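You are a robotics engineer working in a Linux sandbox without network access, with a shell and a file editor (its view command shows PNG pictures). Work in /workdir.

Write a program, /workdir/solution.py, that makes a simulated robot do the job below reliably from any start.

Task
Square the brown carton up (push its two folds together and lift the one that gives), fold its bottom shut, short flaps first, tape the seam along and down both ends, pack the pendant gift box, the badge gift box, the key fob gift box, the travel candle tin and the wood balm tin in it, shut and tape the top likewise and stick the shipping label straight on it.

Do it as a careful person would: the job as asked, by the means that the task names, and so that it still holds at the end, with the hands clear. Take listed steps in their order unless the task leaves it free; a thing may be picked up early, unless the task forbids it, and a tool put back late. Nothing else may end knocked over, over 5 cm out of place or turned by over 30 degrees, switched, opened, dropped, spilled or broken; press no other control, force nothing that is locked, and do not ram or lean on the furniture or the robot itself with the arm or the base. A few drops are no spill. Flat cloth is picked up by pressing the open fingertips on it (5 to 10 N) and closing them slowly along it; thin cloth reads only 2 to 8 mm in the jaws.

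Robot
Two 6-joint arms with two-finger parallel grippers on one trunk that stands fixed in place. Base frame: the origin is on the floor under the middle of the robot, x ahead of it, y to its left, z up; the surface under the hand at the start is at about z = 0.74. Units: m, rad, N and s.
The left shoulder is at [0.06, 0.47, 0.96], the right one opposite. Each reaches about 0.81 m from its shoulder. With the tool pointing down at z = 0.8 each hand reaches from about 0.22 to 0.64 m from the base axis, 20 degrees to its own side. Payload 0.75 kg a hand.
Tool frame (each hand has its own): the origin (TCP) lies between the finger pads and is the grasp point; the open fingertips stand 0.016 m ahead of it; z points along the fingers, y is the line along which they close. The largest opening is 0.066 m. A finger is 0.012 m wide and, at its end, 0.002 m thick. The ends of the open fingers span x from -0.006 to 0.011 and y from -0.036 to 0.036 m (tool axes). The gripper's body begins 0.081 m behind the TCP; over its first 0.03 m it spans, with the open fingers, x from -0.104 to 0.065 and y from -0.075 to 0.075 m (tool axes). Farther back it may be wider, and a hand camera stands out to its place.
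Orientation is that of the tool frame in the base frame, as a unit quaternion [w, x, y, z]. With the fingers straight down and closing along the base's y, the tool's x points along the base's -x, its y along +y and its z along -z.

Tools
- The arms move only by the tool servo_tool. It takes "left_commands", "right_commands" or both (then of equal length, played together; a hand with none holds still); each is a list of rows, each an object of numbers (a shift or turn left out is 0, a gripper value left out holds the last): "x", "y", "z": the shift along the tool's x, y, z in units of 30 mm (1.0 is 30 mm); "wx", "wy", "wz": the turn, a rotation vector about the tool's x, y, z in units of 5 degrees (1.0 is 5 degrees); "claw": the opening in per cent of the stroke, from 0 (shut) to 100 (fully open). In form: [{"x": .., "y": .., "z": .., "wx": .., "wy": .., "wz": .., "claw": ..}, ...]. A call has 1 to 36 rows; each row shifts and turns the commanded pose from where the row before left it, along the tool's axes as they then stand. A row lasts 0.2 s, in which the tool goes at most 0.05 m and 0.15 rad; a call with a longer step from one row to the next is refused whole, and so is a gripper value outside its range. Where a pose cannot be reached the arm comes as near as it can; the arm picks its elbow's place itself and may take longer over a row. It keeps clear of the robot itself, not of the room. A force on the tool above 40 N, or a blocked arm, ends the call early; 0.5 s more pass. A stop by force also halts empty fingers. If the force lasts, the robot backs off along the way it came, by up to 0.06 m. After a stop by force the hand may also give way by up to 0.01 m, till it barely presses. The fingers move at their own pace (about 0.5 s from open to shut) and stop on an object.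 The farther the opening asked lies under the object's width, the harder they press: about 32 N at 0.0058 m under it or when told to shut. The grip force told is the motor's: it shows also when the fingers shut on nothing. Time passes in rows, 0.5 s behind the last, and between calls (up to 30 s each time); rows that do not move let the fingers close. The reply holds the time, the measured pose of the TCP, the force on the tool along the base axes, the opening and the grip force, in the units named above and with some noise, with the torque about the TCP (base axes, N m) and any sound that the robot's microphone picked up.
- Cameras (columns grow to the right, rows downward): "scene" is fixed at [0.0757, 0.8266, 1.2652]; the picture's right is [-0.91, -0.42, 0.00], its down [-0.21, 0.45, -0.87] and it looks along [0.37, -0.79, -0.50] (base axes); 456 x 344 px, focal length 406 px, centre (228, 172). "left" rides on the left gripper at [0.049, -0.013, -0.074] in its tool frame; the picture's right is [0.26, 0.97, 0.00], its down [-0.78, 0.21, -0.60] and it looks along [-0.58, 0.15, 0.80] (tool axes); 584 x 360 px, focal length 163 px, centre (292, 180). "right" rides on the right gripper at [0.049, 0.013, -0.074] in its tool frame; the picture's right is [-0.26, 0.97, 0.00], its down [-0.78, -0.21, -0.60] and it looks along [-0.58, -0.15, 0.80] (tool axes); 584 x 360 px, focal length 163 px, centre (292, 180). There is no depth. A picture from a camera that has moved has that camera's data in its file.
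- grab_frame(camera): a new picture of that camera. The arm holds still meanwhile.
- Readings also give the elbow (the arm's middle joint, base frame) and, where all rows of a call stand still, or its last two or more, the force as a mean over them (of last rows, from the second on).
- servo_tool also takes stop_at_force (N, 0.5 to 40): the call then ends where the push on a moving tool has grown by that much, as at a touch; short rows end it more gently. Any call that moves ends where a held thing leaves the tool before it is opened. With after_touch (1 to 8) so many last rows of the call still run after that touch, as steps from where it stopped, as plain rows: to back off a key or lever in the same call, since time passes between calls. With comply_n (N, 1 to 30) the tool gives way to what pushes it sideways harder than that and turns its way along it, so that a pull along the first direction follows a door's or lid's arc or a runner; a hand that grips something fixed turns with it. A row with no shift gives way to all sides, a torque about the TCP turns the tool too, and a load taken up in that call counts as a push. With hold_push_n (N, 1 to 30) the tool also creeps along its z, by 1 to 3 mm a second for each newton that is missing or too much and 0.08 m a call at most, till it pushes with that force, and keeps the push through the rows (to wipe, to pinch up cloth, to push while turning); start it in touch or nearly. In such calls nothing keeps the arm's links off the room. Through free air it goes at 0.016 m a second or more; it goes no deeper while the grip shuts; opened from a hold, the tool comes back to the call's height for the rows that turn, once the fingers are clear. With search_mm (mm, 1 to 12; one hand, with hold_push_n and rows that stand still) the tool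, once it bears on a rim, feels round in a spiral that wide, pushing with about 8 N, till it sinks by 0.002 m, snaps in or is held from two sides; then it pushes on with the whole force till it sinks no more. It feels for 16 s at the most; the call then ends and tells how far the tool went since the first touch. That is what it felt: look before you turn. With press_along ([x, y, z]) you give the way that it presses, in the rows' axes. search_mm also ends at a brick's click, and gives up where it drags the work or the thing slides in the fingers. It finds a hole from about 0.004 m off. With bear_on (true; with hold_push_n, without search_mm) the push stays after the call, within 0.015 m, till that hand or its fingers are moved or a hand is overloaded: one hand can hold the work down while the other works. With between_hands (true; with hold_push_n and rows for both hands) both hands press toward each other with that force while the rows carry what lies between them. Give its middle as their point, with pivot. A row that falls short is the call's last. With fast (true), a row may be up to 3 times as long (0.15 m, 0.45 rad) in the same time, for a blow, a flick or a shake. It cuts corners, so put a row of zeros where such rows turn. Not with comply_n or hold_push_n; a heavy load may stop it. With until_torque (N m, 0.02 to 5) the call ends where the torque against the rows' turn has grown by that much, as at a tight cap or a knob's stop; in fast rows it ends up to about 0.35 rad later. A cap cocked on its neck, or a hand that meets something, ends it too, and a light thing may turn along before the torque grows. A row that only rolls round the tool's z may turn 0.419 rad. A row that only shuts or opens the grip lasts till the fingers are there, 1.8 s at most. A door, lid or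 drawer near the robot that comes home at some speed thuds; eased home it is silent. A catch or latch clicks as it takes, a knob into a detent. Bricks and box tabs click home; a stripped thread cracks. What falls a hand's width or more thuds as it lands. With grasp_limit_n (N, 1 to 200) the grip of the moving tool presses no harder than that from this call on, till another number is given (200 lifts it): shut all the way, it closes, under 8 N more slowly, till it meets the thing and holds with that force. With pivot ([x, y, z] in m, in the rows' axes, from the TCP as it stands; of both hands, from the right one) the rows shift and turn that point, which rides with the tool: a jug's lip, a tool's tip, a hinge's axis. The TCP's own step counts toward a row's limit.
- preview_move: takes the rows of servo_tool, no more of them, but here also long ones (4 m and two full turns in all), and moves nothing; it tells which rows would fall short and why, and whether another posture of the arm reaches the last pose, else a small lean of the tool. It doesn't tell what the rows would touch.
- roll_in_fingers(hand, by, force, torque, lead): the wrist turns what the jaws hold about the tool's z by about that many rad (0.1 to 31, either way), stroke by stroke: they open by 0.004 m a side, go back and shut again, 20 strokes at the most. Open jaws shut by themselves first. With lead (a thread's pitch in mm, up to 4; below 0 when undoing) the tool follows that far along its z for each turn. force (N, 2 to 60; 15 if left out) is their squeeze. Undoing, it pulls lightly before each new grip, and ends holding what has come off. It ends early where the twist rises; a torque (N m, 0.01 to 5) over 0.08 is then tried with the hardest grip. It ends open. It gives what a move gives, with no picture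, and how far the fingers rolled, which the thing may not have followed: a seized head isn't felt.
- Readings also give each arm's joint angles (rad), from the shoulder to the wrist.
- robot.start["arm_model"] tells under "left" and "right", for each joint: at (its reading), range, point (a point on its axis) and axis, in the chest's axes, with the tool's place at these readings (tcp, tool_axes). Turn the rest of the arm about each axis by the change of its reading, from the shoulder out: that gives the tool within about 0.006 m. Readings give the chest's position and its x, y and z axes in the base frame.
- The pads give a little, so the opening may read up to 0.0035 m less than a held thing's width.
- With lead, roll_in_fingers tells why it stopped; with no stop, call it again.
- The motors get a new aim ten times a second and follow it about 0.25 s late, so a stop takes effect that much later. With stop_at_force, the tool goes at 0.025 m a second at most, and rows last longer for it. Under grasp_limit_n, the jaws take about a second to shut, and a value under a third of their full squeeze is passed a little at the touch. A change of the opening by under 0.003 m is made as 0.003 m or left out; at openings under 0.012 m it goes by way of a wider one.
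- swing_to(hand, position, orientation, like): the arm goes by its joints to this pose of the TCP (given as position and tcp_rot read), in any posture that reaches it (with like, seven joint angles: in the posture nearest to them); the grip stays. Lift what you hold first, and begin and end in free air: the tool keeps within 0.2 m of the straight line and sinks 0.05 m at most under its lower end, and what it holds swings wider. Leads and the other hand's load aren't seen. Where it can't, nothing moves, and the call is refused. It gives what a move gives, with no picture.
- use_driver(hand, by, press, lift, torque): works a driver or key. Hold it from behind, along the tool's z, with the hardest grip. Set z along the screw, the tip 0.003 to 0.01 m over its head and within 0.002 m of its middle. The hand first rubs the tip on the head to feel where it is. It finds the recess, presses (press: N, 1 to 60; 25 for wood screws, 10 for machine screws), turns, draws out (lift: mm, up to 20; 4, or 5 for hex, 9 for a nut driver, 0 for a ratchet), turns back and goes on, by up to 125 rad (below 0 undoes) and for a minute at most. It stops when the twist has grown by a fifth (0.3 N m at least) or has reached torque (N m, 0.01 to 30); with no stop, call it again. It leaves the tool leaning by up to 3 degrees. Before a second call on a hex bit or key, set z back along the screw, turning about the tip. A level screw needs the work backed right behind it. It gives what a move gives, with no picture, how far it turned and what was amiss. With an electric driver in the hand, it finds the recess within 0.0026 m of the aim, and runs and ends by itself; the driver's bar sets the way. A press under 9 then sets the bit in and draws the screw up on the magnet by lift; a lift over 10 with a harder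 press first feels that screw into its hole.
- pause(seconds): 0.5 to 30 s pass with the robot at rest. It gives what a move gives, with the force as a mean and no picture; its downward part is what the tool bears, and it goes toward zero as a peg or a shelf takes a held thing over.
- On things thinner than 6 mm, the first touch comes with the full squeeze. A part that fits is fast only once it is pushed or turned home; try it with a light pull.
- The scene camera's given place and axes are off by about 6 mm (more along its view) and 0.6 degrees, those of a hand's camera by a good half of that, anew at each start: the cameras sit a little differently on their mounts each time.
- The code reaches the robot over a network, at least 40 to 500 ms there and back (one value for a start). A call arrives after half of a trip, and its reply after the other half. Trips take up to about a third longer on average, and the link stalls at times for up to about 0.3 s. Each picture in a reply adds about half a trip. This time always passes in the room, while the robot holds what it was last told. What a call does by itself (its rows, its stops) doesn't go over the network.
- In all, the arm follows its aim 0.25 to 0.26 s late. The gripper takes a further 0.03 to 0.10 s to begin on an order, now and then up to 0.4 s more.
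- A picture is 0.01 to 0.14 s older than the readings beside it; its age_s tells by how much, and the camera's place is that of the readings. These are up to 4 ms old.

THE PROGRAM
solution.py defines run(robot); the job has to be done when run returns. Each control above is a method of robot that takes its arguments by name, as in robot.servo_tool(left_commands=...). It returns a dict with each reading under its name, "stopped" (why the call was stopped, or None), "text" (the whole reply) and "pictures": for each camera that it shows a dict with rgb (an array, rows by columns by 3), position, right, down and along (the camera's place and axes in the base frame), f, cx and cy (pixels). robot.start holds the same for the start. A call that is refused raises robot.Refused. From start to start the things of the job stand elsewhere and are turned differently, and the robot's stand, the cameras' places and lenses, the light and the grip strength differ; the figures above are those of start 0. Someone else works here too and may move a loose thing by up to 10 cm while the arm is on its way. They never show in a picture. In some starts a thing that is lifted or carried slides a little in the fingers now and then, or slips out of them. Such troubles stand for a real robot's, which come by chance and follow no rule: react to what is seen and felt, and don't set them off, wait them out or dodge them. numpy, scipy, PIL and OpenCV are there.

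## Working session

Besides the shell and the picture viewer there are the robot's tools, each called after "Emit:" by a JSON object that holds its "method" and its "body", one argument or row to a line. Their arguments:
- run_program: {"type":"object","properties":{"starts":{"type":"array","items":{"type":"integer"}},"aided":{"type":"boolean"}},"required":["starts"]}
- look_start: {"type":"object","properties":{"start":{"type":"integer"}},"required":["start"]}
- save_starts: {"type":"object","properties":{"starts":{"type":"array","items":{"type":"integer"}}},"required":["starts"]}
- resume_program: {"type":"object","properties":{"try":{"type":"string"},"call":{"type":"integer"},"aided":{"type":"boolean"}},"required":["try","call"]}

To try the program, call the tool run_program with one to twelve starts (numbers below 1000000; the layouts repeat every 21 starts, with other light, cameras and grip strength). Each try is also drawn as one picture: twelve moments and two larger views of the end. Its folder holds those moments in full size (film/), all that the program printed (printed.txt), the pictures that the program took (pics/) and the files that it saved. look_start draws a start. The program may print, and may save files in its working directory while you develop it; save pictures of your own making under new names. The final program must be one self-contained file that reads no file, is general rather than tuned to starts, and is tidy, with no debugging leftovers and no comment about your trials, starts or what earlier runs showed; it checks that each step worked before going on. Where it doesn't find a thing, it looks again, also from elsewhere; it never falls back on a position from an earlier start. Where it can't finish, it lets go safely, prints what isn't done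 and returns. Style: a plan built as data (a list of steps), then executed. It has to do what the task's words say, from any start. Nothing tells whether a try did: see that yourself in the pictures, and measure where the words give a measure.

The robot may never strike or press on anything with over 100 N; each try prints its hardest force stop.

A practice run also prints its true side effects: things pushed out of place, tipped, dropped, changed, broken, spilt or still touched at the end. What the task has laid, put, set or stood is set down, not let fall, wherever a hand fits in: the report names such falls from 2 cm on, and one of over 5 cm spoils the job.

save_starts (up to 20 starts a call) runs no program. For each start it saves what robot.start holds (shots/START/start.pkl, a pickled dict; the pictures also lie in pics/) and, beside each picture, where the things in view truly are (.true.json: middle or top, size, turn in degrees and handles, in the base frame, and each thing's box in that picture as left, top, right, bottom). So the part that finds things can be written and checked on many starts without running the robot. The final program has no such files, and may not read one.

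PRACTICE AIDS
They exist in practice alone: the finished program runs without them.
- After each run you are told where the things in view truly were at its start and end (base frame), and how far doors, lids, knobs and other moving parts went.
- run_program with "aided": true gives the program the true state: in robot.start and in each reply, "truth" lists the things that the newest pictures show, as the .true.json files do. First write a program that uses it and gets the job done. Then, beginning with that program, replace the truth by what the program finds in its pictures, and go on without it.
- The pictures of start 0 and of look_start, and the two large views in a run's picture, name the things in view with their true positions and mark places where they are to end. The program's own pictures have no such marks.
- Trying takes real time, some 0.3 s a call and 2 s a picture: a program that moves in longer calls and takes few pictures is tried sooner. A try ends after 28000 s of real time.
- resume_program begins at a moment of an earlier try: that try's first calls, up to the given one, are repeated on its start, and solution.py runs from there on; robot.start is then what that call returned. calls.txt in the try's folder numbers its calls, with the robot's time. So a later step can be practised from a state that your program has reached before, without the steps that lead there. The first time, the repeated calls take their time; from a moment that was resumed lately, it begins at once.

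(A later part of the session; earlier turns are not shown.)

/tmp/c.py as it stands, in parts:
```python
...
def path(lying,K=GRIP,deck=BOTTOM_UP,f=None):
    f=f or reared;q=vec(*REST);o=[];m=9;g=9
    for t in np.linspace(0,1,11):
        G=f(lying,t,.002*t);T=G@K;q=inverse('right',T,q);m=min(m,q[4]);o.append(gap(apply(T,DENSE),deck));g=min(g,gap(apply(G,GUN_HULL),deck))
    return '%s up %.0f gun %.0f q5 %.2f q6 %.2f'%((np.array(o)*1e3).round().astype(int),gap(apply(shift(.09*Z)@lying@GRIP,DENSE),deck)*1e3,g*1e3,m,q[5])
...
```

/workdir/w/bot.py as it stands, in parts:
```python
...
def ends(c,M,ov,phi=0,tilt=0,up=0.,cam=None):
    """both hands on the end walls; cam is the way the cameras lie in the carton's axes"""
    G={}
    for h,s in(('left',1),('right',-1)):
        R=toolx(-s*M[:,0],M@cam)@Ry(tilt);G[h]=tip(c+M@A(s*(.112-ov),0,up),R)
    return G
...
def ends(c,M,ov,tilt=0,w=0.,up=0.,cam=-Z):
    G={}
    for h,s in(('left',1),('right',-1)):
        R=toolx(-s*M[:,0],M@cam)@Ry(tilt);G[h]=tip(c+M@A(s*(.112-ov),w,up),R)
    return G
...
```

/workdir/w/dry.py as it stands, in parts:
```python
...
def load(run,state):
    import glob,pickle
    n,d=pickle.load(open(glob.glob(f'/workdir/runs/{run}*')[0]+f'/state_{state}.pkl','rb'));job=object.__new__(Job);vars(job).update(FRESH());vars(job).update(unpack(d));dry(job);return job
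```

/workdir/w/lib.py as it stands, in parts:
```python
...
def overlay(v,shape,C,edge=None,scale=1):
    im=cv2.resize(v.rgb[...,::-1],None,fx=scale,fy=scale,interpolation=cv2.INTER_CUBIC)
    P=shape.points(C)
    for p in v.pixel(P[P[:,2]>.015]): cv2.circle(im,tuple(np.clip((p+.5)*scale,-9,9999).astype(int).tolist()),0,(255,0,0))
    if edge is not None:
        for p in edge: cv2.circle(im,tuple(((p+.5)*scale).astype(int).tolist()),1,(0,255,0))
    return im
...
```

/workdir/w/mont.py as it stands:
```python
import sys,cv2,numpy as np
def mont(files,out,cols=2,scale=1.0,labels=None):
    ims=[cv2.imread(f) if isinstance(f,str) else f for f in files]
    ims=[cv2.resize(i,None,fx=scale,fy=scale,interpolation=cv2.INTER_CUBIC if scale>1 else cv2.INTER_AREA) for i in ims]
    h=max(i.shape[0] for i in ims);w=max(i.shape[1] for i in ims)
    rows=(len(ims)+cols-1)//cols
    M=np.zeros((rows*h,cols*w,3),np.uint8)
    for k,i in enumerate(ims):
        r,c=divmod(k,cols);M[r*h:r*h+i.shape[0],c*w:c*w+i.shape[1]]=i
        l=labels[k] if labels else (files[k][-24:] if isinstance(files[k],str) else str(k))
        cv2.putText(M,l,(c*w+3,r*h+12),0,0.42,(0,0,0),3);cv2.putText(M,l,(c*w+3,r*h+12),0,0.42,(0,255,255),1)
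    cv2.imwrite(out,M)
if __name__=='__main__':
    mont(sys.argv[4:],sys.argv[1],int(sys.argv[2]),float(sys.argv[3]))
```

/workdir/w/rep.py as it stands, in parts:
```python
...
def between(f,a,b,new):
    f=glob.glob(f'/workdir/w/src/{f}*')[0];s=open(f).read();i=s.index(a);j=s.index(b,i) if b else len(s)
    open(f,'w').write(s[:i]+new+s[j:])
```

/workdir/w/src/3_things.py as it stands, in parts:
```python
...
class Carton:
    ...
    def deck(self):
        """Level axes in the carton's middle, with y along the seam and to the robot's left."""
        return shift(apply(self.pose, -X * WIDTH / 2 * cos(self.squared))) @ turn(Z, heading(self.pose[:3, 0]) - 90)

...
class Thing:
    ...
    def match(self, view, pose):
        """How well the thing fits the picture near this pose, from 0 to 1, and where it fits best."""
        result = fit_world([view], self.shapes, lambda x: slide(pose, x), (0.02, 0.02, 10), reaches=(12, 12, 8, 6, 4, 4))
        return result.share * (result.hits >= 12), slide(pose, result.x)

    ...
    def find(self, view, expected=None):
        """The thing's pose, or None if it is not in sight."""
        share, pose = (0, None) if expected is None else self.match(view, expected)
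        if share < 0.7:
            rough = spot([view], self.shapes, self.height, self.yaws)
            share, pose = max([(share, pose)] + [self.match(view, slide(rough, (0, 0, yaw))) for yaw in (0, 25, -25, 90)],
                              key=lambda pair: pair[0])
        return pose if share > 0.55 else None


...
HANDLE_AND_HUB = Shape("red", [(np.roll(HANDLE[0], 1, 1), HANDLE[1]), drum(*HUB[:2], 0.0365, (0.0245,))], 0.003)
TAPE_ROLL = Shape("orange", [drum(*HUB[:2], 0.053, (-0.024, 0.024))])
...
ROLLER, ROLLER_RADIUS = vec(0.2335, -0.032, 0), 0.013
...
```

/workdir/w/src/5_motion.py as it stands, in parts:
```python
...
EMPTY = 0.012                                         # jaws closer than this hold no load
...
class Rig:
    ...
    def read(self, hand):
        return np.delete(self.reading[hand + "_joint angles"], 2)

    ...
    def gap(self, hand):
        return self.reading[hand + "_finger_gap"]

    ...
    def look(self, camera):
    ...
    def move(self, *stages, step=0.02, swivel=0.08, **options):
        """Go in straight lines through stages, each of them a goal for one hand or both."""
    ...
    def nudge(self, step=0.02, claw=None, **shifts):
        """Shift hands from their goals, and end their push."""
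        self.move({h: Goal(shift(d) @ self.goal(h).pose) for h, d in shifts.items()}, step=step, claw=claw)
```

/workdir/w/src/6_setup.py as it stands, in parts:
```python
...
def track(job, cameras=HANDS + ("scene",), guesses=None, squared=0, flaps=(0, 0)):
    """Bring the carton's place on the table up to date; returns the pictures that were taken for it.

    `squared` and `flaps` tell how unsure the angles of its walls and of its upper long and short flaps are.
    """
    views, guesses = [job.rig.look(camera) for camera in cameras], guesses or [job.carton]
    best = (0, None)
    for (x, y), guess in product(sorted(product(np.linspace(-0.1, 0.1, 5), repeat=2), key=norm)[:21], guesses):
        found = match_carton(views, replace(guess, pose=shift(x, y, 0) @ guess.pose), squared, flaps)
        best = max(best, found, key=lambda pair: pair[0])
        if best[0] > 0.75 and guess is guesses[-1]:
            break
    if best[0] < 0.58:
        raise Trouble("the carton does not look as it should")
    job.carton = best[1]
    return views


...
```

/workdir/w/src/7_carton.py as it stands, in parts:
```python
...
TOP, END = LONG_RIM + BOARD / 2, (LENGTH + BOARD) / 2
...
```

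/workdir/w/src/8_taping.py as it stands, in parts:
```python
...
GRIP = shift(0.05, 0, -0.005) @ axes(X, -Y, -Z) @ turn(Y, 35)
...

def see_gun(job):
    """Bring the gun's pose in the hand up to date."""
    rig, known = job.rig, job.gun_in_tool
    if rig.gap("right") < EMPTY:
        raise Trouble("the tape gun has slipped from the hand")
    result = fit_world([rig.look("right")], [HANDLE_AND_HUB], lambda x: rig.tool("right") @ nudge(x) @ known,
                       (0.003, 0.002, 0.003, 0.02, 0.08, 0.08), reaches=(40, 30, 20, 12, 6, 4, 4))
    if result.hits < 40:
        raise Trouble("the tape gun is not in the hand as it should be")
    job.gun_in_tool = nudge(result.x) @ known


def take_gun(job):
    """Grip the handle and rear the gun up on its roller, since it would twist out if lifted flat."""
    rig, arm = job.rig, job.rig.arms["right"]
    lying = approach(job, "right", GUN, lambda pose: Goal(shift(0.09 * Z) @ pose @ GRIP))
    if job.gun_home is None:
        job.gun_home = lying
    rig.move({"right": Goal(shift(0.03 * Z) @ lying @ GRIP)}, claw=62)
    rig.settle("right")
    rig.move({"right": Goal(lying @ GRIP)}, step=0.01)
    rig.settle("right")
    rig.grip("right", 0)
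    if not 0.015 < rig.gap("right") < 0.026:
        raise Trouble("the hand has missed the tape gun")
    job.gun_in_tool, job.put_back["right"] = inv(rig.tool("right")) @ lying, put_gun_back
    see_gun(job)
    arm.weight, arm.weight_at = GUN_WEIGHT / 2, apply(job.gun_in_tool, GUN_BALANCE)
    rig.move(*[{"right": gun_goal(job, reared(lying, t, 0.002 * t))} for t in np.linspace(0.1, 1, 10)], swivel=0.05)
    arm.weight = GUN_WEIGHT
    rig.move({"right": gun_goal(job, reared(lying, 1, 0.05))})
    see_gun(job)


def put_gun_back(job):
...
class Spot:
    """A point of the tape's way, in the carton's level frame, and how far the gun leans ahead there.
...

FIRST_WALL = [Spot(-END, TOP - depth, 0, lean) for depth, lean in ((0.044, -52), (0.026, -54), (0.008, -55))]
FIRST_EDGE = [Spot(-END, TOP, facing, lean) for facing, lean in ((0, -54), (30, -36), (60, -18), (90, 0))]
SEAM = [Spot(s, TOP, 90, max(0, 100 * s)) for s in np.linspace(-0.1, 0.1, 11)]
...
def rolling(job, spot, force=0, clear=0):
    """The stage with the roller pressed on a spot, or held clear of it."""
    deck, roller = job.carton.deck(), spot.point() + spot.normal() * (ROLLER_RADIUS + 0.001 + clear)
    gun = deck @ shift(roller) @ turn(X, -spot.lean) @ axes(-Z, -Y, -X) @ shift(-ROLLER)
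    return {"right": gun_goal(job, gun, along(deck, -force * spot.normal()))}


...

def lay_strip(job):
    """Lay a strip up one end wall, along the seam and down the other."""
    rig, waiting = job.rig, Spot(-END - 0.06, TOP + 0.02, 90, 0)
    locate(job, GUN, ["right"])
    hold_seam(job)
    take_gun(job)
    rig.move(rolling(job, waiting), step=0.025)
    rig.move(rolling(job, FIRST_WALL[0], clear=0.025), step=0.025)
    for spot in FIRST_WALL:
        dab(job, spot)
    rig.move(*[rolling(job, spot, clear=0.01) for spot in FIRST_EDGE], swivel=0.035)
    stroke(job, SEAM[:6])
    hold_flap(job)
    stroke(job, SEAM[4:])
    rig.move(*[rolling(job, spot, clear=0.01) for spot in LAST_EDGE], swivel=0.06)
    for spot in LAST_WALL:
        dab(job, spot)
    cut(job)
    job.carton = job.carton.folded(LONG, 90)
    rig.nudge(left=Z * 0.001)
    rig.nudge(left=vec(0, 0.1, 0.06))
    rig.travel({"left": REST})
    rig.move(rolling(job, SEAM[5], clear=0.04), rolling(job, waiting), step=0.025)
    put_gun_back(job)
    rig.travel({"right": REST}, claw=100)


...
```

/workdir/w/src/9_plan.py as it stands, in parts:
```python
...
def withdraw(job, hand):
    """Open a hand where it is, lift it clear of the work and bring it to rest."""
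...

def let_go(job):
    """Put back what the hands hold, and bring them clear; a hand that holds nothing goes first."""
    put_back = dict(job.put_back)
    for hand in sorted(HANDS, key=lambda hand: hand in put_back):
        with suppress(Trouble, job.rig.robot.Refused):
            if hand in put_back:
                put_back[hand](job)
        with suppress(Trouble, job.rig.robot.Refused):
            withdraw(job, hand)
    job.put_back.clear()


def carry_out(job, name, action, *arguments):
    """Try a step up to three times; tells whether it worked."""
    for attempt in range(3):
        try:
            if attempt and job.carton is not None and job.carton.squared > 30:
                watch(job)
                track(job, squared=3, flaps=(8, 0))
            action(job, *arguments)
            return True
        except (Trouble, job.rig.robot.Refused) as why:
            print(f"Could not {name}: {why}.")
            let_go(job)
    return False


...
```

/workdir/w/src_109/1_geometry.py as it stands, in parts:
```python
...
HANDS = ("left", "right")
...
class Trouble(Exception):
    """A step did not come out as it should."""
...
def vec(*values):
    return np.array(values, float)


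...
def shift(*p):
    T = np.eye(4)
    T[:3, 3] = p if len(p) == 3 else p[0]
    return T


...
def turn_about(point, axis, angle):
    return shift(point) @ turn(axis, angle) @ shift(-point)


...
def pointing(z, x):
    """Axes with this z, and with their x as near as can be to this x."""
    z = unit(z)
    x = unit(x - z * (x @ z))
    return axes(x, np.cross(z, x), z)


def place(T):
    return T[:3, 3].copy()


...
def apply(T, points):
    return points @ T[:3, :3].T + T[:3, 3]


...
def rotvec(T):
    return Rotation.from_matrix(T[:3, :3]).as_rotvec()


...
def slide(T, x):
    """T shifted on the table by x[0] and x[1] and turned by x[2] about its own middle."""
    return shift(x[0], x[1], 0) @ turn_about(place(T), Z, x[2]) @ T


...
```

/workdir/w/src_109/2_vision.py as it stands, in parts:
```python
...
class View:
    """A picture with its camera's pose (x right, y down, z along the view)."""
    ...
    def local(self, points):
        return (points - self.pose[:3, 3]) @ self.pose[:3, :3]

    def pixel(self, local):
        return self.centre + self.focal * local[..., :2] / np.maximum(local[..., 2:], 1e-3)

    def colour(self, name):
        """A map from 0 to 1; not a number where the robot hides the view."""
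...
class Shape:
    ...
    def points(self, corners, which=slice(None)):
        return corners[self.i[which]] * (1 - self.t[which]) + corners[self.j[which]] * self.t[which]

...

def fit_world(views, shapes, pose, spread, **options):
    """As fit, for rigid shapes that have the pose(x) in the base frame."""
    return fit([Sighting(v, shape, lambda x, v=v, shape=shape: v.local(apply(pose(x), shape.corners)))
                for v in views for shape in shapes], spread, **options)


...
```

View /workdir/w/a.png

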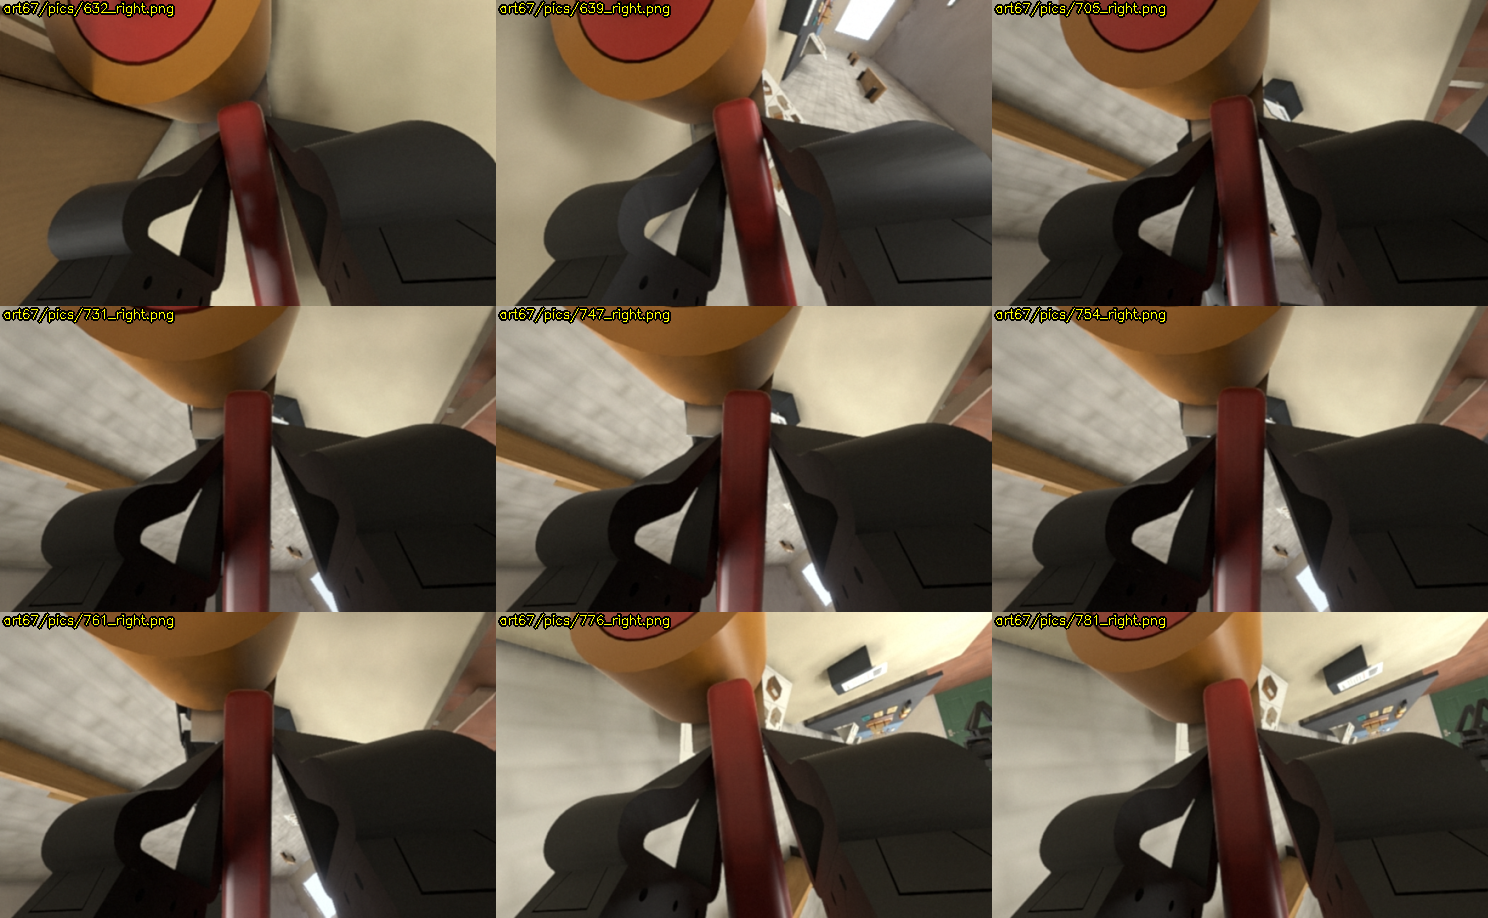

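```bash
cd /workdir; cat > /tmp/a.py <<'E'
exec(open('/workdir/w/lib.py').read())
import json
from PIL import Image
def pic(run,name):
    p=f'/workdir/runs/{run}/pics/{name}';d=json.load(open(p+'.json'));d={k:np.array(v) if isinstance(v,list) else v for k,v in d.items()};d['rgb']=np.array(Image.open(p+'.png').convert('RGB'));return d
CAM=shift(0.049,0.013,-0.074)@pointing(vec(-0.58,-0.15,0.80),vec(-0.26,0.97,0))
run='110_start67'
white=View(pic(run,'000_right')).white
def tv(name):
    v=View(pic(run,name),white);v.pose=CAM;return v
if __name__=='__main__':
    known=inv(GRIP);ims=[];labs=[]
    for n in (632,635,639,647,657,668,680,691,705,713,718,723,731,747,754,761,776,781):
        v=tv(f'{n}_right')
        r=fit_world([v],[HANDLE_AND_HUB],lambda x: nudge(x)@known,(0.003,0.002,0.003,0.02,0.08,0.08),reaches=(40,30,20,12,6,4,4))
        known=nudge(r.x)@known;D=known@GRIP
        print(n,r.hits,'%.2f'%r.share,place(D)*1e3,np.degrees(rotvec(D)),'roller',(apply(known,ROLLER)-apply(inv(GRIP),ROLLER))*1e3)
        if n in (632,723,731,761,776,781):
            im=overlay(v,HANDLE_AND_HUB,v.local(apply(known,HANDLE_AND_HUB.corners)));P=TAPE_ROLL.points(v.local(apply(known,TAPE_ROLL.corners)))
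            for p in v.pixel(P): cv2.circle(im,tuple(np.clip(p,-9,999).astype(int).tolist()),1,(0,255,0))
            ims.append(im);labs.append(str(n))
            if n in (761,776): ims.append(cv2.cvtColor((v.colour('red')*255).astype(np.uint8),8));labs.append('red')
    ims.append(cv2.cvtColor((np.nan_to_num(v.colour('orange'),nan=.3)*255).astype(np.uint8),8));labs.append('orange')
    mont(ims,'/workdir/w/a.png',3,.85,labs)
E
cp /tmp/a.py w/off.py; python3 /tmp/a.py
```

```text
632 89 0.65 [ 3.28  1.25 -3.95] [0.31 0.21 0.24] roller [ 3.51  1.33 -4.33]
635 115 0.84 [ 3.78  2.48 -6.03] [-0.64 -2.54  0.33] roller [-1.03  4.49  0.29]
639 92 0.79 [ 4.1   2.57 -6.48] [-0.9  -3.48 -0.24] roller [-2.17  3.59  2.13]
647 92 0.81 [ 4.15  2.84 -6.62] [-0.83 -3.34 -0.79] roller [-1.55  2.3   1.68]
657 90 0.76 [ 4.32  3.29 -7.04] [-0.45 -3.92 -1.6 ] roller [-2.11 -0.06  3.  ]
668 100 0.76 [ 4.73  3.09 -6.87] [-0.33 -5.   -0.66] roller [-4.31  2.    5.94]
680 101 0.75 [ 4.38  2.84 -6.91] [-0.63 -4.53  0.06] roller [-4.1   4.15  4.52]
691 103 0.80 [ 4.29  2.6  -7.15] [-0.6  -4.57  0.3 ] roller [-4.42  4.5   4.39]
705 83 0.64 [ 4.81  1.61 -8.21] [-1.62 -6.98  4.34] roller [-11.5   15.69   8.38]
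713 96 0.77 [  5.43   1.07 -10.58] [-2.69 -8.63  7.11] roller [-16.73  23.98   8.85]
718 59 0.75 [  6.33   1.72 -11.32] [-2.52 -6.19 13.02] roller [-16.93  38.82   1.83]
723 62 0.81 [  7.77   2.4  -11.01] [-2.94 -6.98 12.92] roller [-17.05  39.94   3.64]
731 54 0.76 [ 10.36   3.11 -10.78] [-2.4  -5.21 14.66] roller [-12.89  44.03  -0.03]
747 46 0.68 [ 10.06   3.62 -10.27] [-2.57 -6.78 16.65] roller [-18.92  49.17   3.82]
754 50 0.74 [ 10.87   3.72 -10.09] [-2.55 -6.57 15.58] roller [-16.28  46.81   3.64]
761 51 0.80 [12.16  3.96 -9.92] [-2.53 -6.35 14.94] roller [-13.74  45.58   3.38]
776 12 0.17 [12.52  2.62 -9.8 ] [-2.67 -6.1  11.75] roller [-9.12 36.99  3.12]
781 56 0.45 [ 10.58   2.32 -10.23] [-2.59 -3.92  5.55] roller [-0.65 21.4  -2.01]
```

View /workdir/w/a.png

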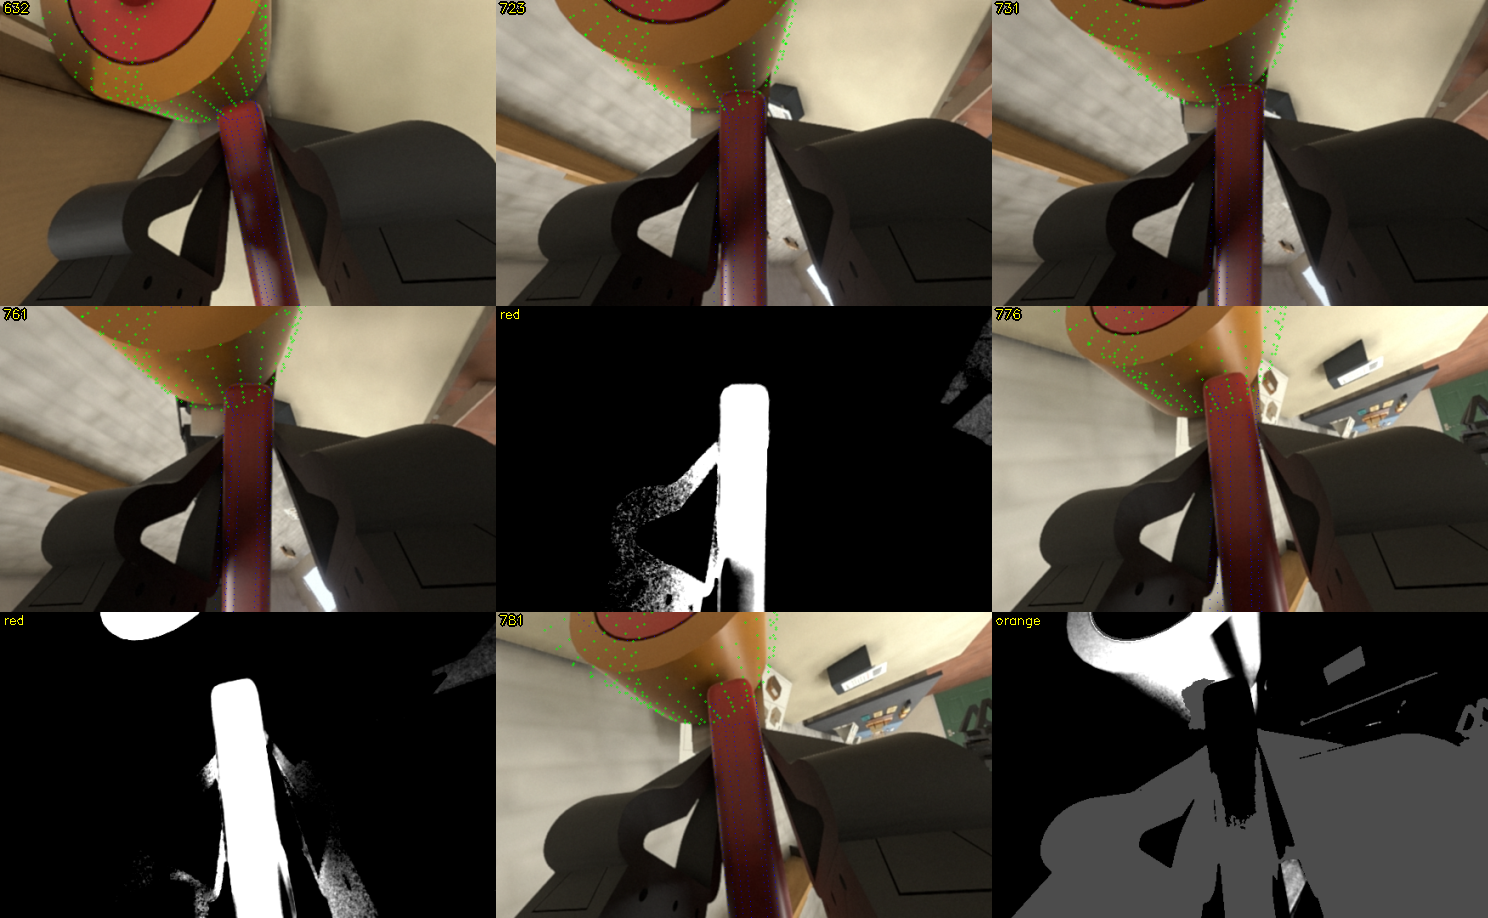

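```bash
cd /workdir; cat > /tmp/a.py <<'E'
exec(open('/workdir/w/off.py').read().split("if __name__")[0])
import glob,re
def one(v,k): 
    r=fit_world([v],[HANDLE_AND_HUB],lambda x: nudge(x)@k,(0.003,0.002,0.003,0.02,0.08,0.08),reaches=(40,30,20,12,6,4,4));return r,nudge(r.x)@k
for d in sorted(glob.glob('/workdir/runs/110_*')):
    run=os.path.basename(d);white=View(pic(run,'000_right')).white
    known=None;o=[];t0=time.time()
    for f in sorted(glob.glob(d+'/pics/*_right.png'),key=lambda f:int(os.path.basename(f).split('_')[0])):
        v=tv(os.path.basename(f)[:-4])
        if v.colour('red')[150:330,255:345].mean()<.3:
            if known is not None: o.append('\n     ')
            known=None;continue
        if known is None: known=inv(GRIP)
        c=[one(v,known@turn_about(place(GRIP),Z,a)) for a in (0,-7,7,-14,14)]
        b=max(c,key=lambda p:p[0].hits);first=c[0]
        diff=norm(apply(b[1],ROLLER)-apply(first[1],ROLLER))*1e3
        known=first[1] if first[0].share>.6 else b[1]
        o.append('%d/%.0f'%(first[0].hits,first[0].share*100)+('[%d/%.0f d%.0f]'%(b[0].hits,b[0].share*100,diff) if diff>3 else '')+'c%.0f'%np.degrees(rotvec(known@GRIP))[2])
    print(run[4:],*o)
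E
python3 /tmp/a.py
```

```text
start63 136/86c1 134/84c1 121/76c0 123/77c-0 125/78c-0 114/72c-0 122/77c-0 125/80c0 125/80c0 119/77c2 76/50[79/72 d19]c3 107/77[136/85 d11]c2 132/83c1 
      134/84c0 137/85c0 122/75c-0 125/78c-0 124/77c-0 105/66c-0 116/72c-0 126/80c0 125/79c1 125/80c2 125/80c1 137/87c2 132/84c1 
     
start64 102/86[112/76 d10]c0 95/82c1 97/84[100/70 d11]c0 94/82[110/77 d9]c-1 93/81[103/73 d9]c-1 92/81[97/69 d10]c-0 91/80c0 89/78[91/65 d13]c1 104/76c7 107/77c8 64/56[98/72 d39]c1 93/83c1 94/82c0 
      100/85[111/75 d11]c1 100/85c1 98/85[102/71 d10]c-0 98/84[101/70 d10]c-1 98/85[100/69 d10]c-1 91/79[93/65 d10]c-0 92/81c0 88/77[103/73 d10]c1 80/72c3 78/70[88/64 d13]c4 79/70[85/63 d12]c1 95/86[105/77 d6]c0 89/79[103/73 d11]c0 
     
start65 75/64[94/63 d10]c-1 88/77c-0 92/79[101/71 d9]c-1 97/84[108/76 d9]c-1 96/84[111/78 d8]c-1 99/77c-1 102/78c-1 102/76c0 98/73c1 91/73c1 102/86c1 92/84c1 88/79[101/72 d10]c0 
      77/66[89/75 d6]c-0 86/77c-0 90/76c-1 86/75[89/80 d15]c-1 93/78c-1 98/82c-1 95/79c-1 91/76c-0 95/75c1 92/79c1 88/78c1 94/89c1 76/70c-1 
     
start66 110/75c0 126/86c0 106/76c-0 112/77c-0 112/76c-0 108/74c-0 111/77c-0 115/80c0 110/79c0 110/78c1 110/79c1 122/87c2 98/83[115/78 d9]c0 
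      126/85c-0 125/86c0 100/71c-0 107/74c-0 109/75c-1 106/74c-1 103/72c-0 113/79c0 112/79c1 104/79c1 104/78c1 107/85c2 95/82[104/72 d10]c0 
     
start67 113/78c1 113/82c1 85/73[90/80 d11]c-0 90/73[94/66 d11]c-1 91/71[93/67 d11]c-1 99/74c-1 96/72c0 112/83c0 107/79c5 67/72[83/75 d4]c8 56/64[98/74 d8]c11 60/69[91/71 d5]c12 56/68c14 62/77c13 60/79[63/54 d10]c13 57/45c7 75/74c3 77/74[99/77 d8]c-0 
      89/65c0 115/84c0 92/79c-0 92/81c-1 90/76[95/71 d9]c-2 100/76c-1 101/75c0 103/80c0 83/64c4 96/77c7 59/75[88/73 d4]c13 62/81c13 54/76c15 46/68c17 50/74c16 51/80c15 12/17[48/62 d25]c5 46/61[49/42 d11]c5 
     
start70 101/84[113/75 d10]c0 103/87[108/72 d9]c0 103/87[107/73 d9]c-0 99/85[112/76 d9]c-1 99/85[117/79 d8]c-1 91/78c-1 94/81c0 89/77[94/69 d11]c1 86/75c3 86/75c3 95/84c1 102/88[108/77 d11]c1 95/83[107/75 d9]c0 
      98/82[115/76 d10]c0 100/85c0 98/84[106/72 d10]c0 95/81[106/72 d9]c-1 93/79[104/71 d9]c-1 90/76c-1 90/77c0 83/72[103/71 d8]c0 87/75c2 86/74c2 72/63c1 103/90[122/85 d8]c0 97/85[102/70 d10]c0 
     
start75 103/84[107/88 d8]c-0 107/89c1 104/86c-0 103/86c-1 107/89c-1 93/78c-1 95/80c0 89/75[95/65 d11]c1 89/75c3 86/74[87/74 d8]c4 95/81c1 95/79c2 103/85c1 
      105/85[115/76 d10]c1 100/83c1 101/84c0 101/84c-1 99/84[106/72 d11]c-1 89/75c-1 93/79c0 87/74[96/66 d10]c1 81/72[92/81 d11]c6 79/71[92/81 d12]c6 87/76c1 75/65c2 90/78[91/78 d8]c1 
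     
start79 108/90[110/73 d10]c1 101/83[111/74 d9]c0 103/87[104/70 d11]c-0 108/90[120/81 d10]c-1 109/91[120/81 d9]c-1 96/81[101/68 d9]c-1 96/81[100/68 d10]c-0 89/75[108/73 d8]c1 86/75[103/71 d9]c2 87/74[100/68 d8]c2 97/83[102/70 d10]c1 100/85[112/76 d9]c2 104/87[120/81 d10]c1 
      103/88[116/79 d11]c1 103/88c0 102/88c-0 102/88c-1 102/89[105/73 d10]c-1 87/76[92/65 d10]c-1 90/78[93/65 d10]c-0 86/75[96/68 d10]c0 80/70[83/73 d8]c3 82/71[89/78 d10]c3 91/80c1 100/88c2 97/84c0 
     
start84 118/81c1 106/80c0 102/77[117/70 d8]c-0 103/77[123/73 d7]c-0 106/76[122/72 d7]c-0 92/65[112/67 d8]c-1 106/72[109/66 d7]c-0 109/74c1 102/76c2 98/75[102/63 d10]c3 96/75[108/67 d10]c2 110/84c2 112/85[121/74 d9]c1 
      98/60c2 111/64c2 105/63c1 117/76c-1 127/76[129/76 d5]c-1 104/63c-1 108/66c-0 115/69c0 105/64c1 98/64c2 105/70c1 118/81c1 112/82[120/71 d9]c1 
     
start85 101/86[104/72 d10]c1 99/85[102/69 d7]c0 102/87[105/72 d12]c-0 97/84[105/73 d11]c-1 99/86[110/76 d11]c-1 89/78[94/66 d10]c-1 95/83[101/71 d10]c-0 87/76[101/71 d9]c0 82/73c3 82/72[91/65 d7]c3 93/84[99/71 d11]c1 100/87[111/78 d9]c2 102/86c0 
      105/89[111/76 d9]c1 97/83[104/72 d4]c0 101/88[104/73 d11]c-0 99/85[105/73 d11]c-1 102/89[103/72 d11]c-2 89/78[94/66 d10]c-1 92/81[94/66 d10]c-0 79/70[92/65 d10]c1 79/69[81/59 d6]c2 79/70[84/60 d9]c2 86/77c1 102/89c2 102/87c-0 
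     
start86 110/88[122/78 d10]c0 107/86[112/73 d4]c0 110/90c-0 110/89c-1 107/88[109/71 d11]c-2 99/80c-1 98/81c-0 94/78[100/67 d11]c1 91/76c6 120/82c10 66/68[77/69 d7]c13 62/65[101/70 d3]c16 106/68c8 79/69[97/64 d10]c5 89/74c-0 
      112/90[121/78 d10]c1 107/86c0 106/87c-0 106/87c-1 109/89c-2 93/77[95/63 d10]c-1 97/80c-0 89/74[98/65 d11]c1 85/72[96/82 d10]c4 81/70[94/82 d10]c8 61/53[71/61 d16]c3 99/84c1 96/81c0 
     
start87 106/74c1 101/79c-0 92/71[102/63 d11]c-1 92/70[109/66 d9]c-2 100/69[106/64 d9]c-2 95/66c-1 94/70c-0 92/72c0 115/73c5 96/66c8 108/69c9 109/71c9 68/56[74/49 d8]c4 100/68c3 90/76c0 
      90/65c1 87/69c-0 92/71[96/59 d10]c-1 91/69[103/62 d9]c-2 87/66[102/61 d7]c-2 98/67c-1 91/65c-0 95/74c0 100/67c5 108/71c8 85/71c6 90/74c0 98/80[115/75 d10]c0 96/79[105/68 d10]c-1 
     
```

```bash
cd /workdir; cat > /tmp/e.py <<'E'
import sys;sys.path.insert(0,'/workdir/w');from rep import *
between('8_','def see_gun(job):','def take_gun(job):','''def see_gun(job):
    """Bring the gun's pose in the hand up to date; tells whether it could be made out."""
    rig = job.rig
    if rig.gap("right") < EMPTY:
        raise Trouble("the tape gun has slipped from the hand")
    view, tool, found = rig.look("right"), rig.tool("right"), []
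    for cock in (0, -7, 7, -14, 14):
        guess = job.gun_in_tool @ turn_about(place(GRIP), Z, cock)
        result = fit_world([view], [HANDLE_AND_HUB], lambda x: tool @ nudge(x) @ guess,
                           (0.003, 0.002, 0.003, 0.02, 0.08, 0.08), reaches=(40, 30, 20, 12, 6, 4, 4))
        found.append((result.share * result.hits, nudge(result.x) @ guess))
        if cock == 0 and result.share > 0.6:
            break
    score, pose = best_of(found)
    if score > 20:
        job.gun_in_tool = pose
    return score > 20


''')
rep('8_','''    if not 0.015 < rig.gap("right") < 0.026:
        raise Trouble("the hand has missed the tape gun")
    job.gun_in_tool, job.put_back["right"] = inv(rig.tool("right")) @ lying, put_gun_back
    see_gun(job)
''','''    job.gun_in_tool = inv(rig.tool("right")) @ lying
    if not (0.015 < rig.gap("right") < 0.026 and see_gun(job)):
        raise Trouble("the hand has missed the tape gun")
    job.put_back["right"] = put_gun_back
''',
'''def lay_strip(job):
    """Lay a strip up one end wall, along the seam and down the other."""
    rig, waiting = job.rig, Spot(-END - 0.06, TOP + 0.02, 90, 0)
''','''def leave_carton(job):
    """Take the gun up, over the carton and back to its place."""
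    rig, goal = job.rig, job.rig.goal("right")
    too_low = apply(job.carton.deck(), Z * (TOP + 0.05))[2] - apply(goal.pose, goal.at)[2]
    if too_low > 0:
        rig.nudge(right=Z * too_low)
    rig.move(rolling(job, SEAM[5], clear=0.04), rolling(job, WAITING), step=0.025)
    job.put_back["right"] = put_gun_back
    put_gun_back(job)


def lay_strip(job):
    """Lay a strip up one end wall, along the seam and down the other."""
    rig = job.rig
''','''    rig.move(rolling(job, waiting), step=0.025)
    rig.move(rolling(job, FIRST_WALL''','''    rig.move(rolling(job, WAITING), step=0.025)
    job.put_back["right"] = leave_carton
    rig.move(rolling(job, FIRST_WALL''','''    rig.move(rolling(job, SEAM[5], clear=0.04), rolling(job, waiting), step=0.025)
    put_gun_back(job)
    rig.travel''','''    leave_carton(job)
    rig.travel''','FIRST_WALL = [','WAITING = Spot(-END - 0.06, TOP + 0.02, 90, 0)\nFIRST_WALL = [')
rep('2_','''def fit_world(''','''def best_of(found):
    """The pair (score, thing) with the highest score."""
    return max(found, key=lambda pair: pair[0])


def fit_world(''')
rep('3_','''            share, pose = max([(share, pose)] + [self.match(view, slide(rough, (0, 0, yaw))) for yaw in (0, 25, -25, 90)],
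                              key=lambda pair: pair[0])''','''            others = [self.match(view, slide(rough, (0, 0, yaw))) for yaw in (0, 25, -25, 90)]
            share, pose = best_of([(share, pose)] + others)''')
rep('6_','best = max(best, found, key=lambda pair: pair[0])','best = best_of([best, found])')
between('9_','def let_go(job):','def carry_out','''def let_go(job):
    """Put back what the hands hold, and bring them clear; a hand that holds nothing goes first."""
    for hand in sorted(HANDS, key=lambda hand: hand in job.put_back):
        for _ in range(2):
            with suppress(Trouble, job.rig.robot.Refused):
                if hand in job.put_back:
                    job.put_back[hand](job)
                    del job.put_back[hand]
        with suppress(Trouble, job.rig.robot.Refused):
            withdraw(job, hand)
    job.put_back.clear()


''')
rep('9_','del job.put_back[hand]','job.put_back.clear()')
E
python3 /tmp/e.py; sed -n '/^def let_go/,/^def carry_out/p' w/src/9_plan.py
```

```text
def let_go(job):
    """Put back what the hands hold, and bring them clear; a hand that holds nothing goes first."""
    for hand in sorted(HANDS, key=lambda hand: hand in job.put_back):
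        for _ in range(2):
            with suppress(Trouble, job.rig.robot.Refused):
                if hand in job.put_back:
                    job.put_back[hand](job)
                    job.put_back.clear()
        with suppress(Trouble, job.rig.robot.Refused):
            withdraw(job, hand)
    job.put_back.clear()


def carry_out(job, name, action, *arguments):
```

```bash
cd /workdir; cat > /tmp/e.py <<'E'
import sys;sys.path.insert(0,'/workdir/w');from rep import *
rep('8_','''    rig, goal = job.rig, job.rig.goal("right")
    too_low = apply(job.carton.deck(), Z * (TOP + 0.05))[2] - apply(goal.pose, goal.at)[2]
''','''    rig = job.rig
    too_low = TOP + 0.04 - apply(inv(job.carton.deck()) @ rig.goal("right").pose @ job.gun_in_tool, ROLLER)[2]
''')
E
python3 /tmp/e.py; awk 'length>120 {print FILENAME":"FNR": "$0}' w/src/*.py
cat > w/ends.py <<'E'
"""ends.py RUNPREFIX [starts]: per try: last label view, both end views of top tape, both of bottom tape, packed view"""
exec(open('/workdir/w/lib.py').read())
import json
dirs=sorted(glob.glob(f'/workdir/runs/{sys.argv[1]}_*'),key=lambda d:int(d.split('start')[-1]))
if len(sys.argv)>2: dirs=[d for d in dirs if d.split('start')[-1] in sys.argv[2:]]
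ims=[];labs=[]
for d in dirs:
    P=[(int(os.path.basename(f).split('_')[0]),os.path.basename(f).split('_')[1][:-5],json.load(open(f)),f[:-5]+'.png') for f in glob.glob(d+'/pics/*.json')];P.sort(key=lambda p:p[:2])
    R=[p for p in P if p[1]=='right'];L=[p for p in P if p[1]=='left']
    # the end views of is_taped: a left picture followed at once by a right one, left camera low and near the carton's left end
    E=[(a,b) for a,b in zip(P,P[1:]) if a[1]=='left' and b[1]=='right' and b[0]==a[0]+1 and a[2]['position'][0]<.3 and a[2]['position'][1]<.12 and abs(b[2]['position'][0]-.5)<.12 and b[2]['position'][1]<-.15]
    top=[e for e in E if e[0][2]['position'][2]<min(x[0][2]['position'][2] for x in E)+.03][-1];bot=[e for e in E if e[0][2]['position'][2]>max(x[0][2]['position'][2] for x in E)-.03][-1]
    pk=[p for p in P if p[1]!='scene' and bot[0][0]<p[0]<top[0][0] and p[2]['position'][2]<.99 and abs(p[2]['position'][1]-.04)<.1 and .28<p[2]['position'][0]<.43 and p[2]['along'][2]<-.7]
    pk=[p for p in pk if p[0]<top[0][0]-100][-1]
    for p,l in ((bot[0],'bottom'),(bot[1],''),(pk,'packed'),(top[0],'top'),(top[1],''),(R[-1],'label')):
        ims.append(cv2.imread(p[3])[:270,112:472]);labs.append(d.split('start')[-1]+' '+l)
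mont(ims,'/workdir/w/a.png',6,.72,labs)
E
python3 w/ends.py 110 63 64 65 66 67 70
```

```text
w/src/2_vision.py:9:     return lambda u, v, b: ramp(np.hypot(u, v), low, high) * ramp(-abs(wrap(heading((u, v)) - middle)), -width - 10, -width)
w/src/2_vision.py:222:         ground = np.dstack([*np.meshgrid(xs, ys, indexing="ij"), np.full(scores.shape[1:], TABLE + height + shape.corners[:, 2].mean())])
w/src/3_things.py:78:         result = fit_world([view], self.shapes, lambda x: slide(pose, x), (0.02, 0.02, 10), reaches=(12, 12, 8, 6, 4, 4))
w/src/3_things.py:99:     return Thing(name, [Shape(colour, parts, 0.004)], size[2] / 2, range(-90, 90, 10), size[1], 90 if size[0] == size[1] else 180)
w/src/3_things.py:104:     return Thing(name, [Shape(colour, [drum(0, 0, radius - 0.0027, (height / 2,))], 0.004)], height / 2, range(1), 2 * radius, 20)
w/src/3_things.py:114: HANDLE = prism([(a * y, a * z) for a in (1, -1) for y, z in ((0.01, -0.012), (0.01, 0.012), (0.006, 0.016), (-0.006, 0.016))],
w/src/5_motion.py:158:             n = int(max(max(np.divide(apart(tracks[h][-1][1].pose, stage[h].pose), (step, swivel))) for h in tracks)) + 1
w/src/6_setup.py:169: def at_folds(carton, angle, squeeze=0, press=0, left_tilt=32, right_tilt=20, drift=0, tipped=0, bite=-0.001, play=0, lift=0):
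w/src/6_setup.py:207:     """Push the folds together and lift the right one, pausing for the creases to give, till the walls stand half open."""
w/src/6_setup.py:226:         rig.move(*[hands(angle, 3, 4) for angle in (30, 20, 10, 2)], hands(2, play=0.012), hands(2, play=0.012, lift=0.1), step=0.008)
w/src/7_carton.py:108:     rig.move(*[astride(0.005, -0.042 + 0.012 * sin(180 * t) ** 0.5, 6, blend(deck, to, t)) for t in np.linspace(0.05, 0.95, 10)],
w/src/7_carton.py:112:     rig.move({hand: tip(apply(rig.goal(hand).pose, TIP) + Z * 0.075, homeward(hand, rig.goal(hand).pose, 40)) for hand in HANDS})
w/src/7_carton.py:163:     rig.travel(both(lambda s: finger(s, start[s] / 2 - 12, out=0.075)), both(lambda s: finger(s, start[s] - 14, out=0.035)), claw=0)
w/src/7_carton.py:197:     rig.move(*[pushing(angle, 0.06, force) for angle, force in ((0, 0), (-8, 4), (-20, 6), (-35, 6), (-50, 6), (-65, 5), (-80, 5))], step=0.008)
w/src/8_taping.py:28:     gun = lying @ turn_about(HUB, Z, swing * t) @ shift(ROLLER) @ turn(Y, 45 * t) @ turn(X, 55 * t ** 3) @ shift(-ROLLER)
w/src/8a_packing.py:9:                        block((-0.01, 0.018), (-0.05, 0.05), (-0.02, -0.045)), block((-0.02, 0.02), (-0.078, 0.078), (-0.075,)),
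w/src/8b_label.py:43:                      lambda pose: tip(apply(pose, vec(0, -0.05, 0.08)), homeward("left", shift(place(pose)) @ DOWN, 30)))
w/src/8b_label.py:68:         result = fit_world([rig.look("right")], [HANGING], lambda x: shift(x[3] * Z) @ slide(hover, x), (0.012, 0.012, 8, 0.004))Traceback (most recent call last):
  File "/workdir/w/ends.py", line 14, in <module>
    pk=[p for p in pk if p[0]<top[0][0]-100][-1]
       ~~~~~~~~~~~~~~~~~~~~~~~~~~~~~~~~~~~~~^^^^
IndexError: list index out of range
```

View /workdir/w/a.png

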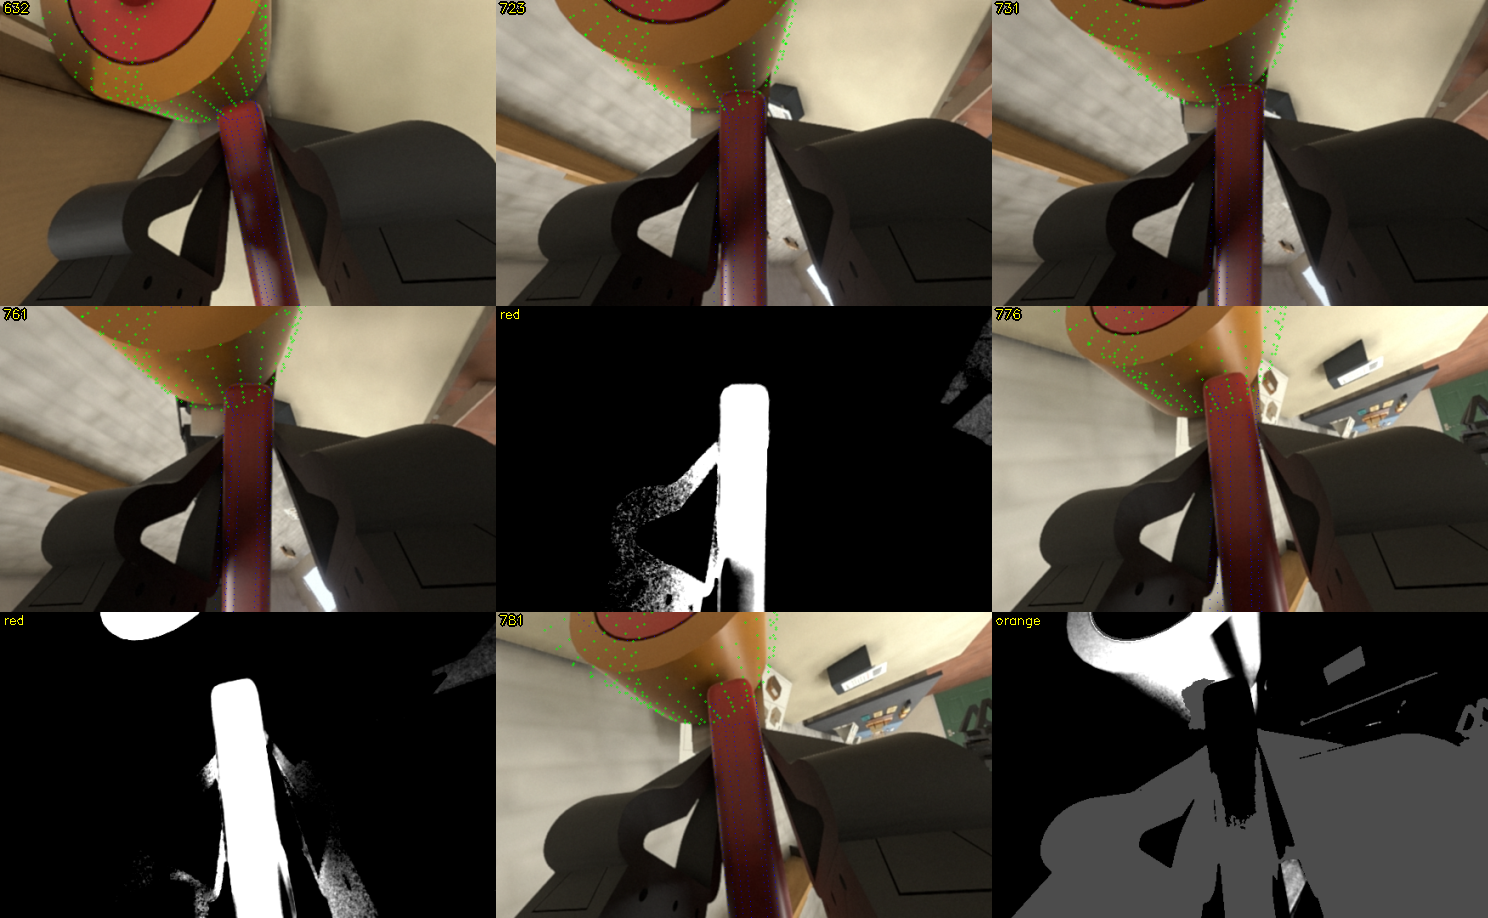

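```bash
cd /workdir; python3 - <<'E'
import glob,json,os
d='runs/110_start63'
P=sorted((int(os.path.basename(f).split('_')[0]),os.path.basename(f).split('_')[1][:-5],json.load(open(f))) for f in glob.glob(d+'/pics/*.json'))
for n,c,j in P:
    if c!='scene' and (280<n<310 or 470<n<530 or n>670): print(n,c[0],[round(x,2) for x in j['position']],round(j['along'][2],2),end='; ')
E
```

```text
297 r [0.49, -0.28, 1.14] 0.03; 299 r [0.49, -0.39, 1.0] -0.35; 302 r [0.4, -0.31, 0.87] -0.98; 309 l [0.31, 0.19, 1.13] -0.81; 474 l [0.34, 0.04, 0.94] -0.56; 478 r [0.28, -0.47, 0.89] -0.52; 481 r [0.28, -0.48, 0.86] -0.53; 490 l [0.27, 0.41, 1.08] -0.82; 491 r [0.33, -0.03, 1.0] -0.09; 501 r [0.33, -0.02, 0.94] -0.49; 524 l [0.31, 0.19, 1.13] -0.81; 525 r [0.3, -0.27, 1.12] -0.78; 671 r [0.48, -0.39, 1.0] -0.33; 674 r [0.4, -0.31, 0.86] -0.98; 680 l [0.31, 0.18, 1.12] -0.81; 681 r [0.31, -0.28, 1.12] -0.78; 683 l [0.23, 0.07, 0.96] -0.55; 684 r [0.52, -0.29, 0.94] -0.31; 687 l [0.42, 0.37, 0.95] -0.44; 692 l [0.42, 0.31, 0.92] -0.48; 702 r [0.3, -0.28, 1.12] -0.78; 710 r [0.47, -0.15, 1.02] -0.94; 721 r [0.45, -0.13, 1.03] -0.94; 731 l [0.31, 0.18, 1.13] -0.81; 732 r [0.31, -0.28, 1.12] -0.78; 735 r [0.45, -0.13, 1.03] -0.94; 
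```

```bash
cd /workdir; python3 - <<'E'
s=open('w/ends.py').read()
s=s.replace("""    pk=[p for p in P if p[1]!='scene' and bot[0][0]<p[0]<top[0][0] and p[2]['position'][2]<.99 and abs(p[2]['position'][1]-.04)<.1 and .28<p[2]['position'][0]<.43 and p[2]['along'][2]<-.7]
    pk=[p for p in pk if p[0]<top[0][0]-100][-1]""","""    pk=[p for p in R if bot[0][0]<p[0]<top[0][0] and norm(np.subtract(p[2]['position'],(.33,-.02,.94)))<.04 and -.6<p[2]['along'][2]<-.38][-1]""")
open('w/ends.py','w').write(s)
E
python3 w/ends.py 110 63 64 65 66 67 70
```

```text
(no output)
```

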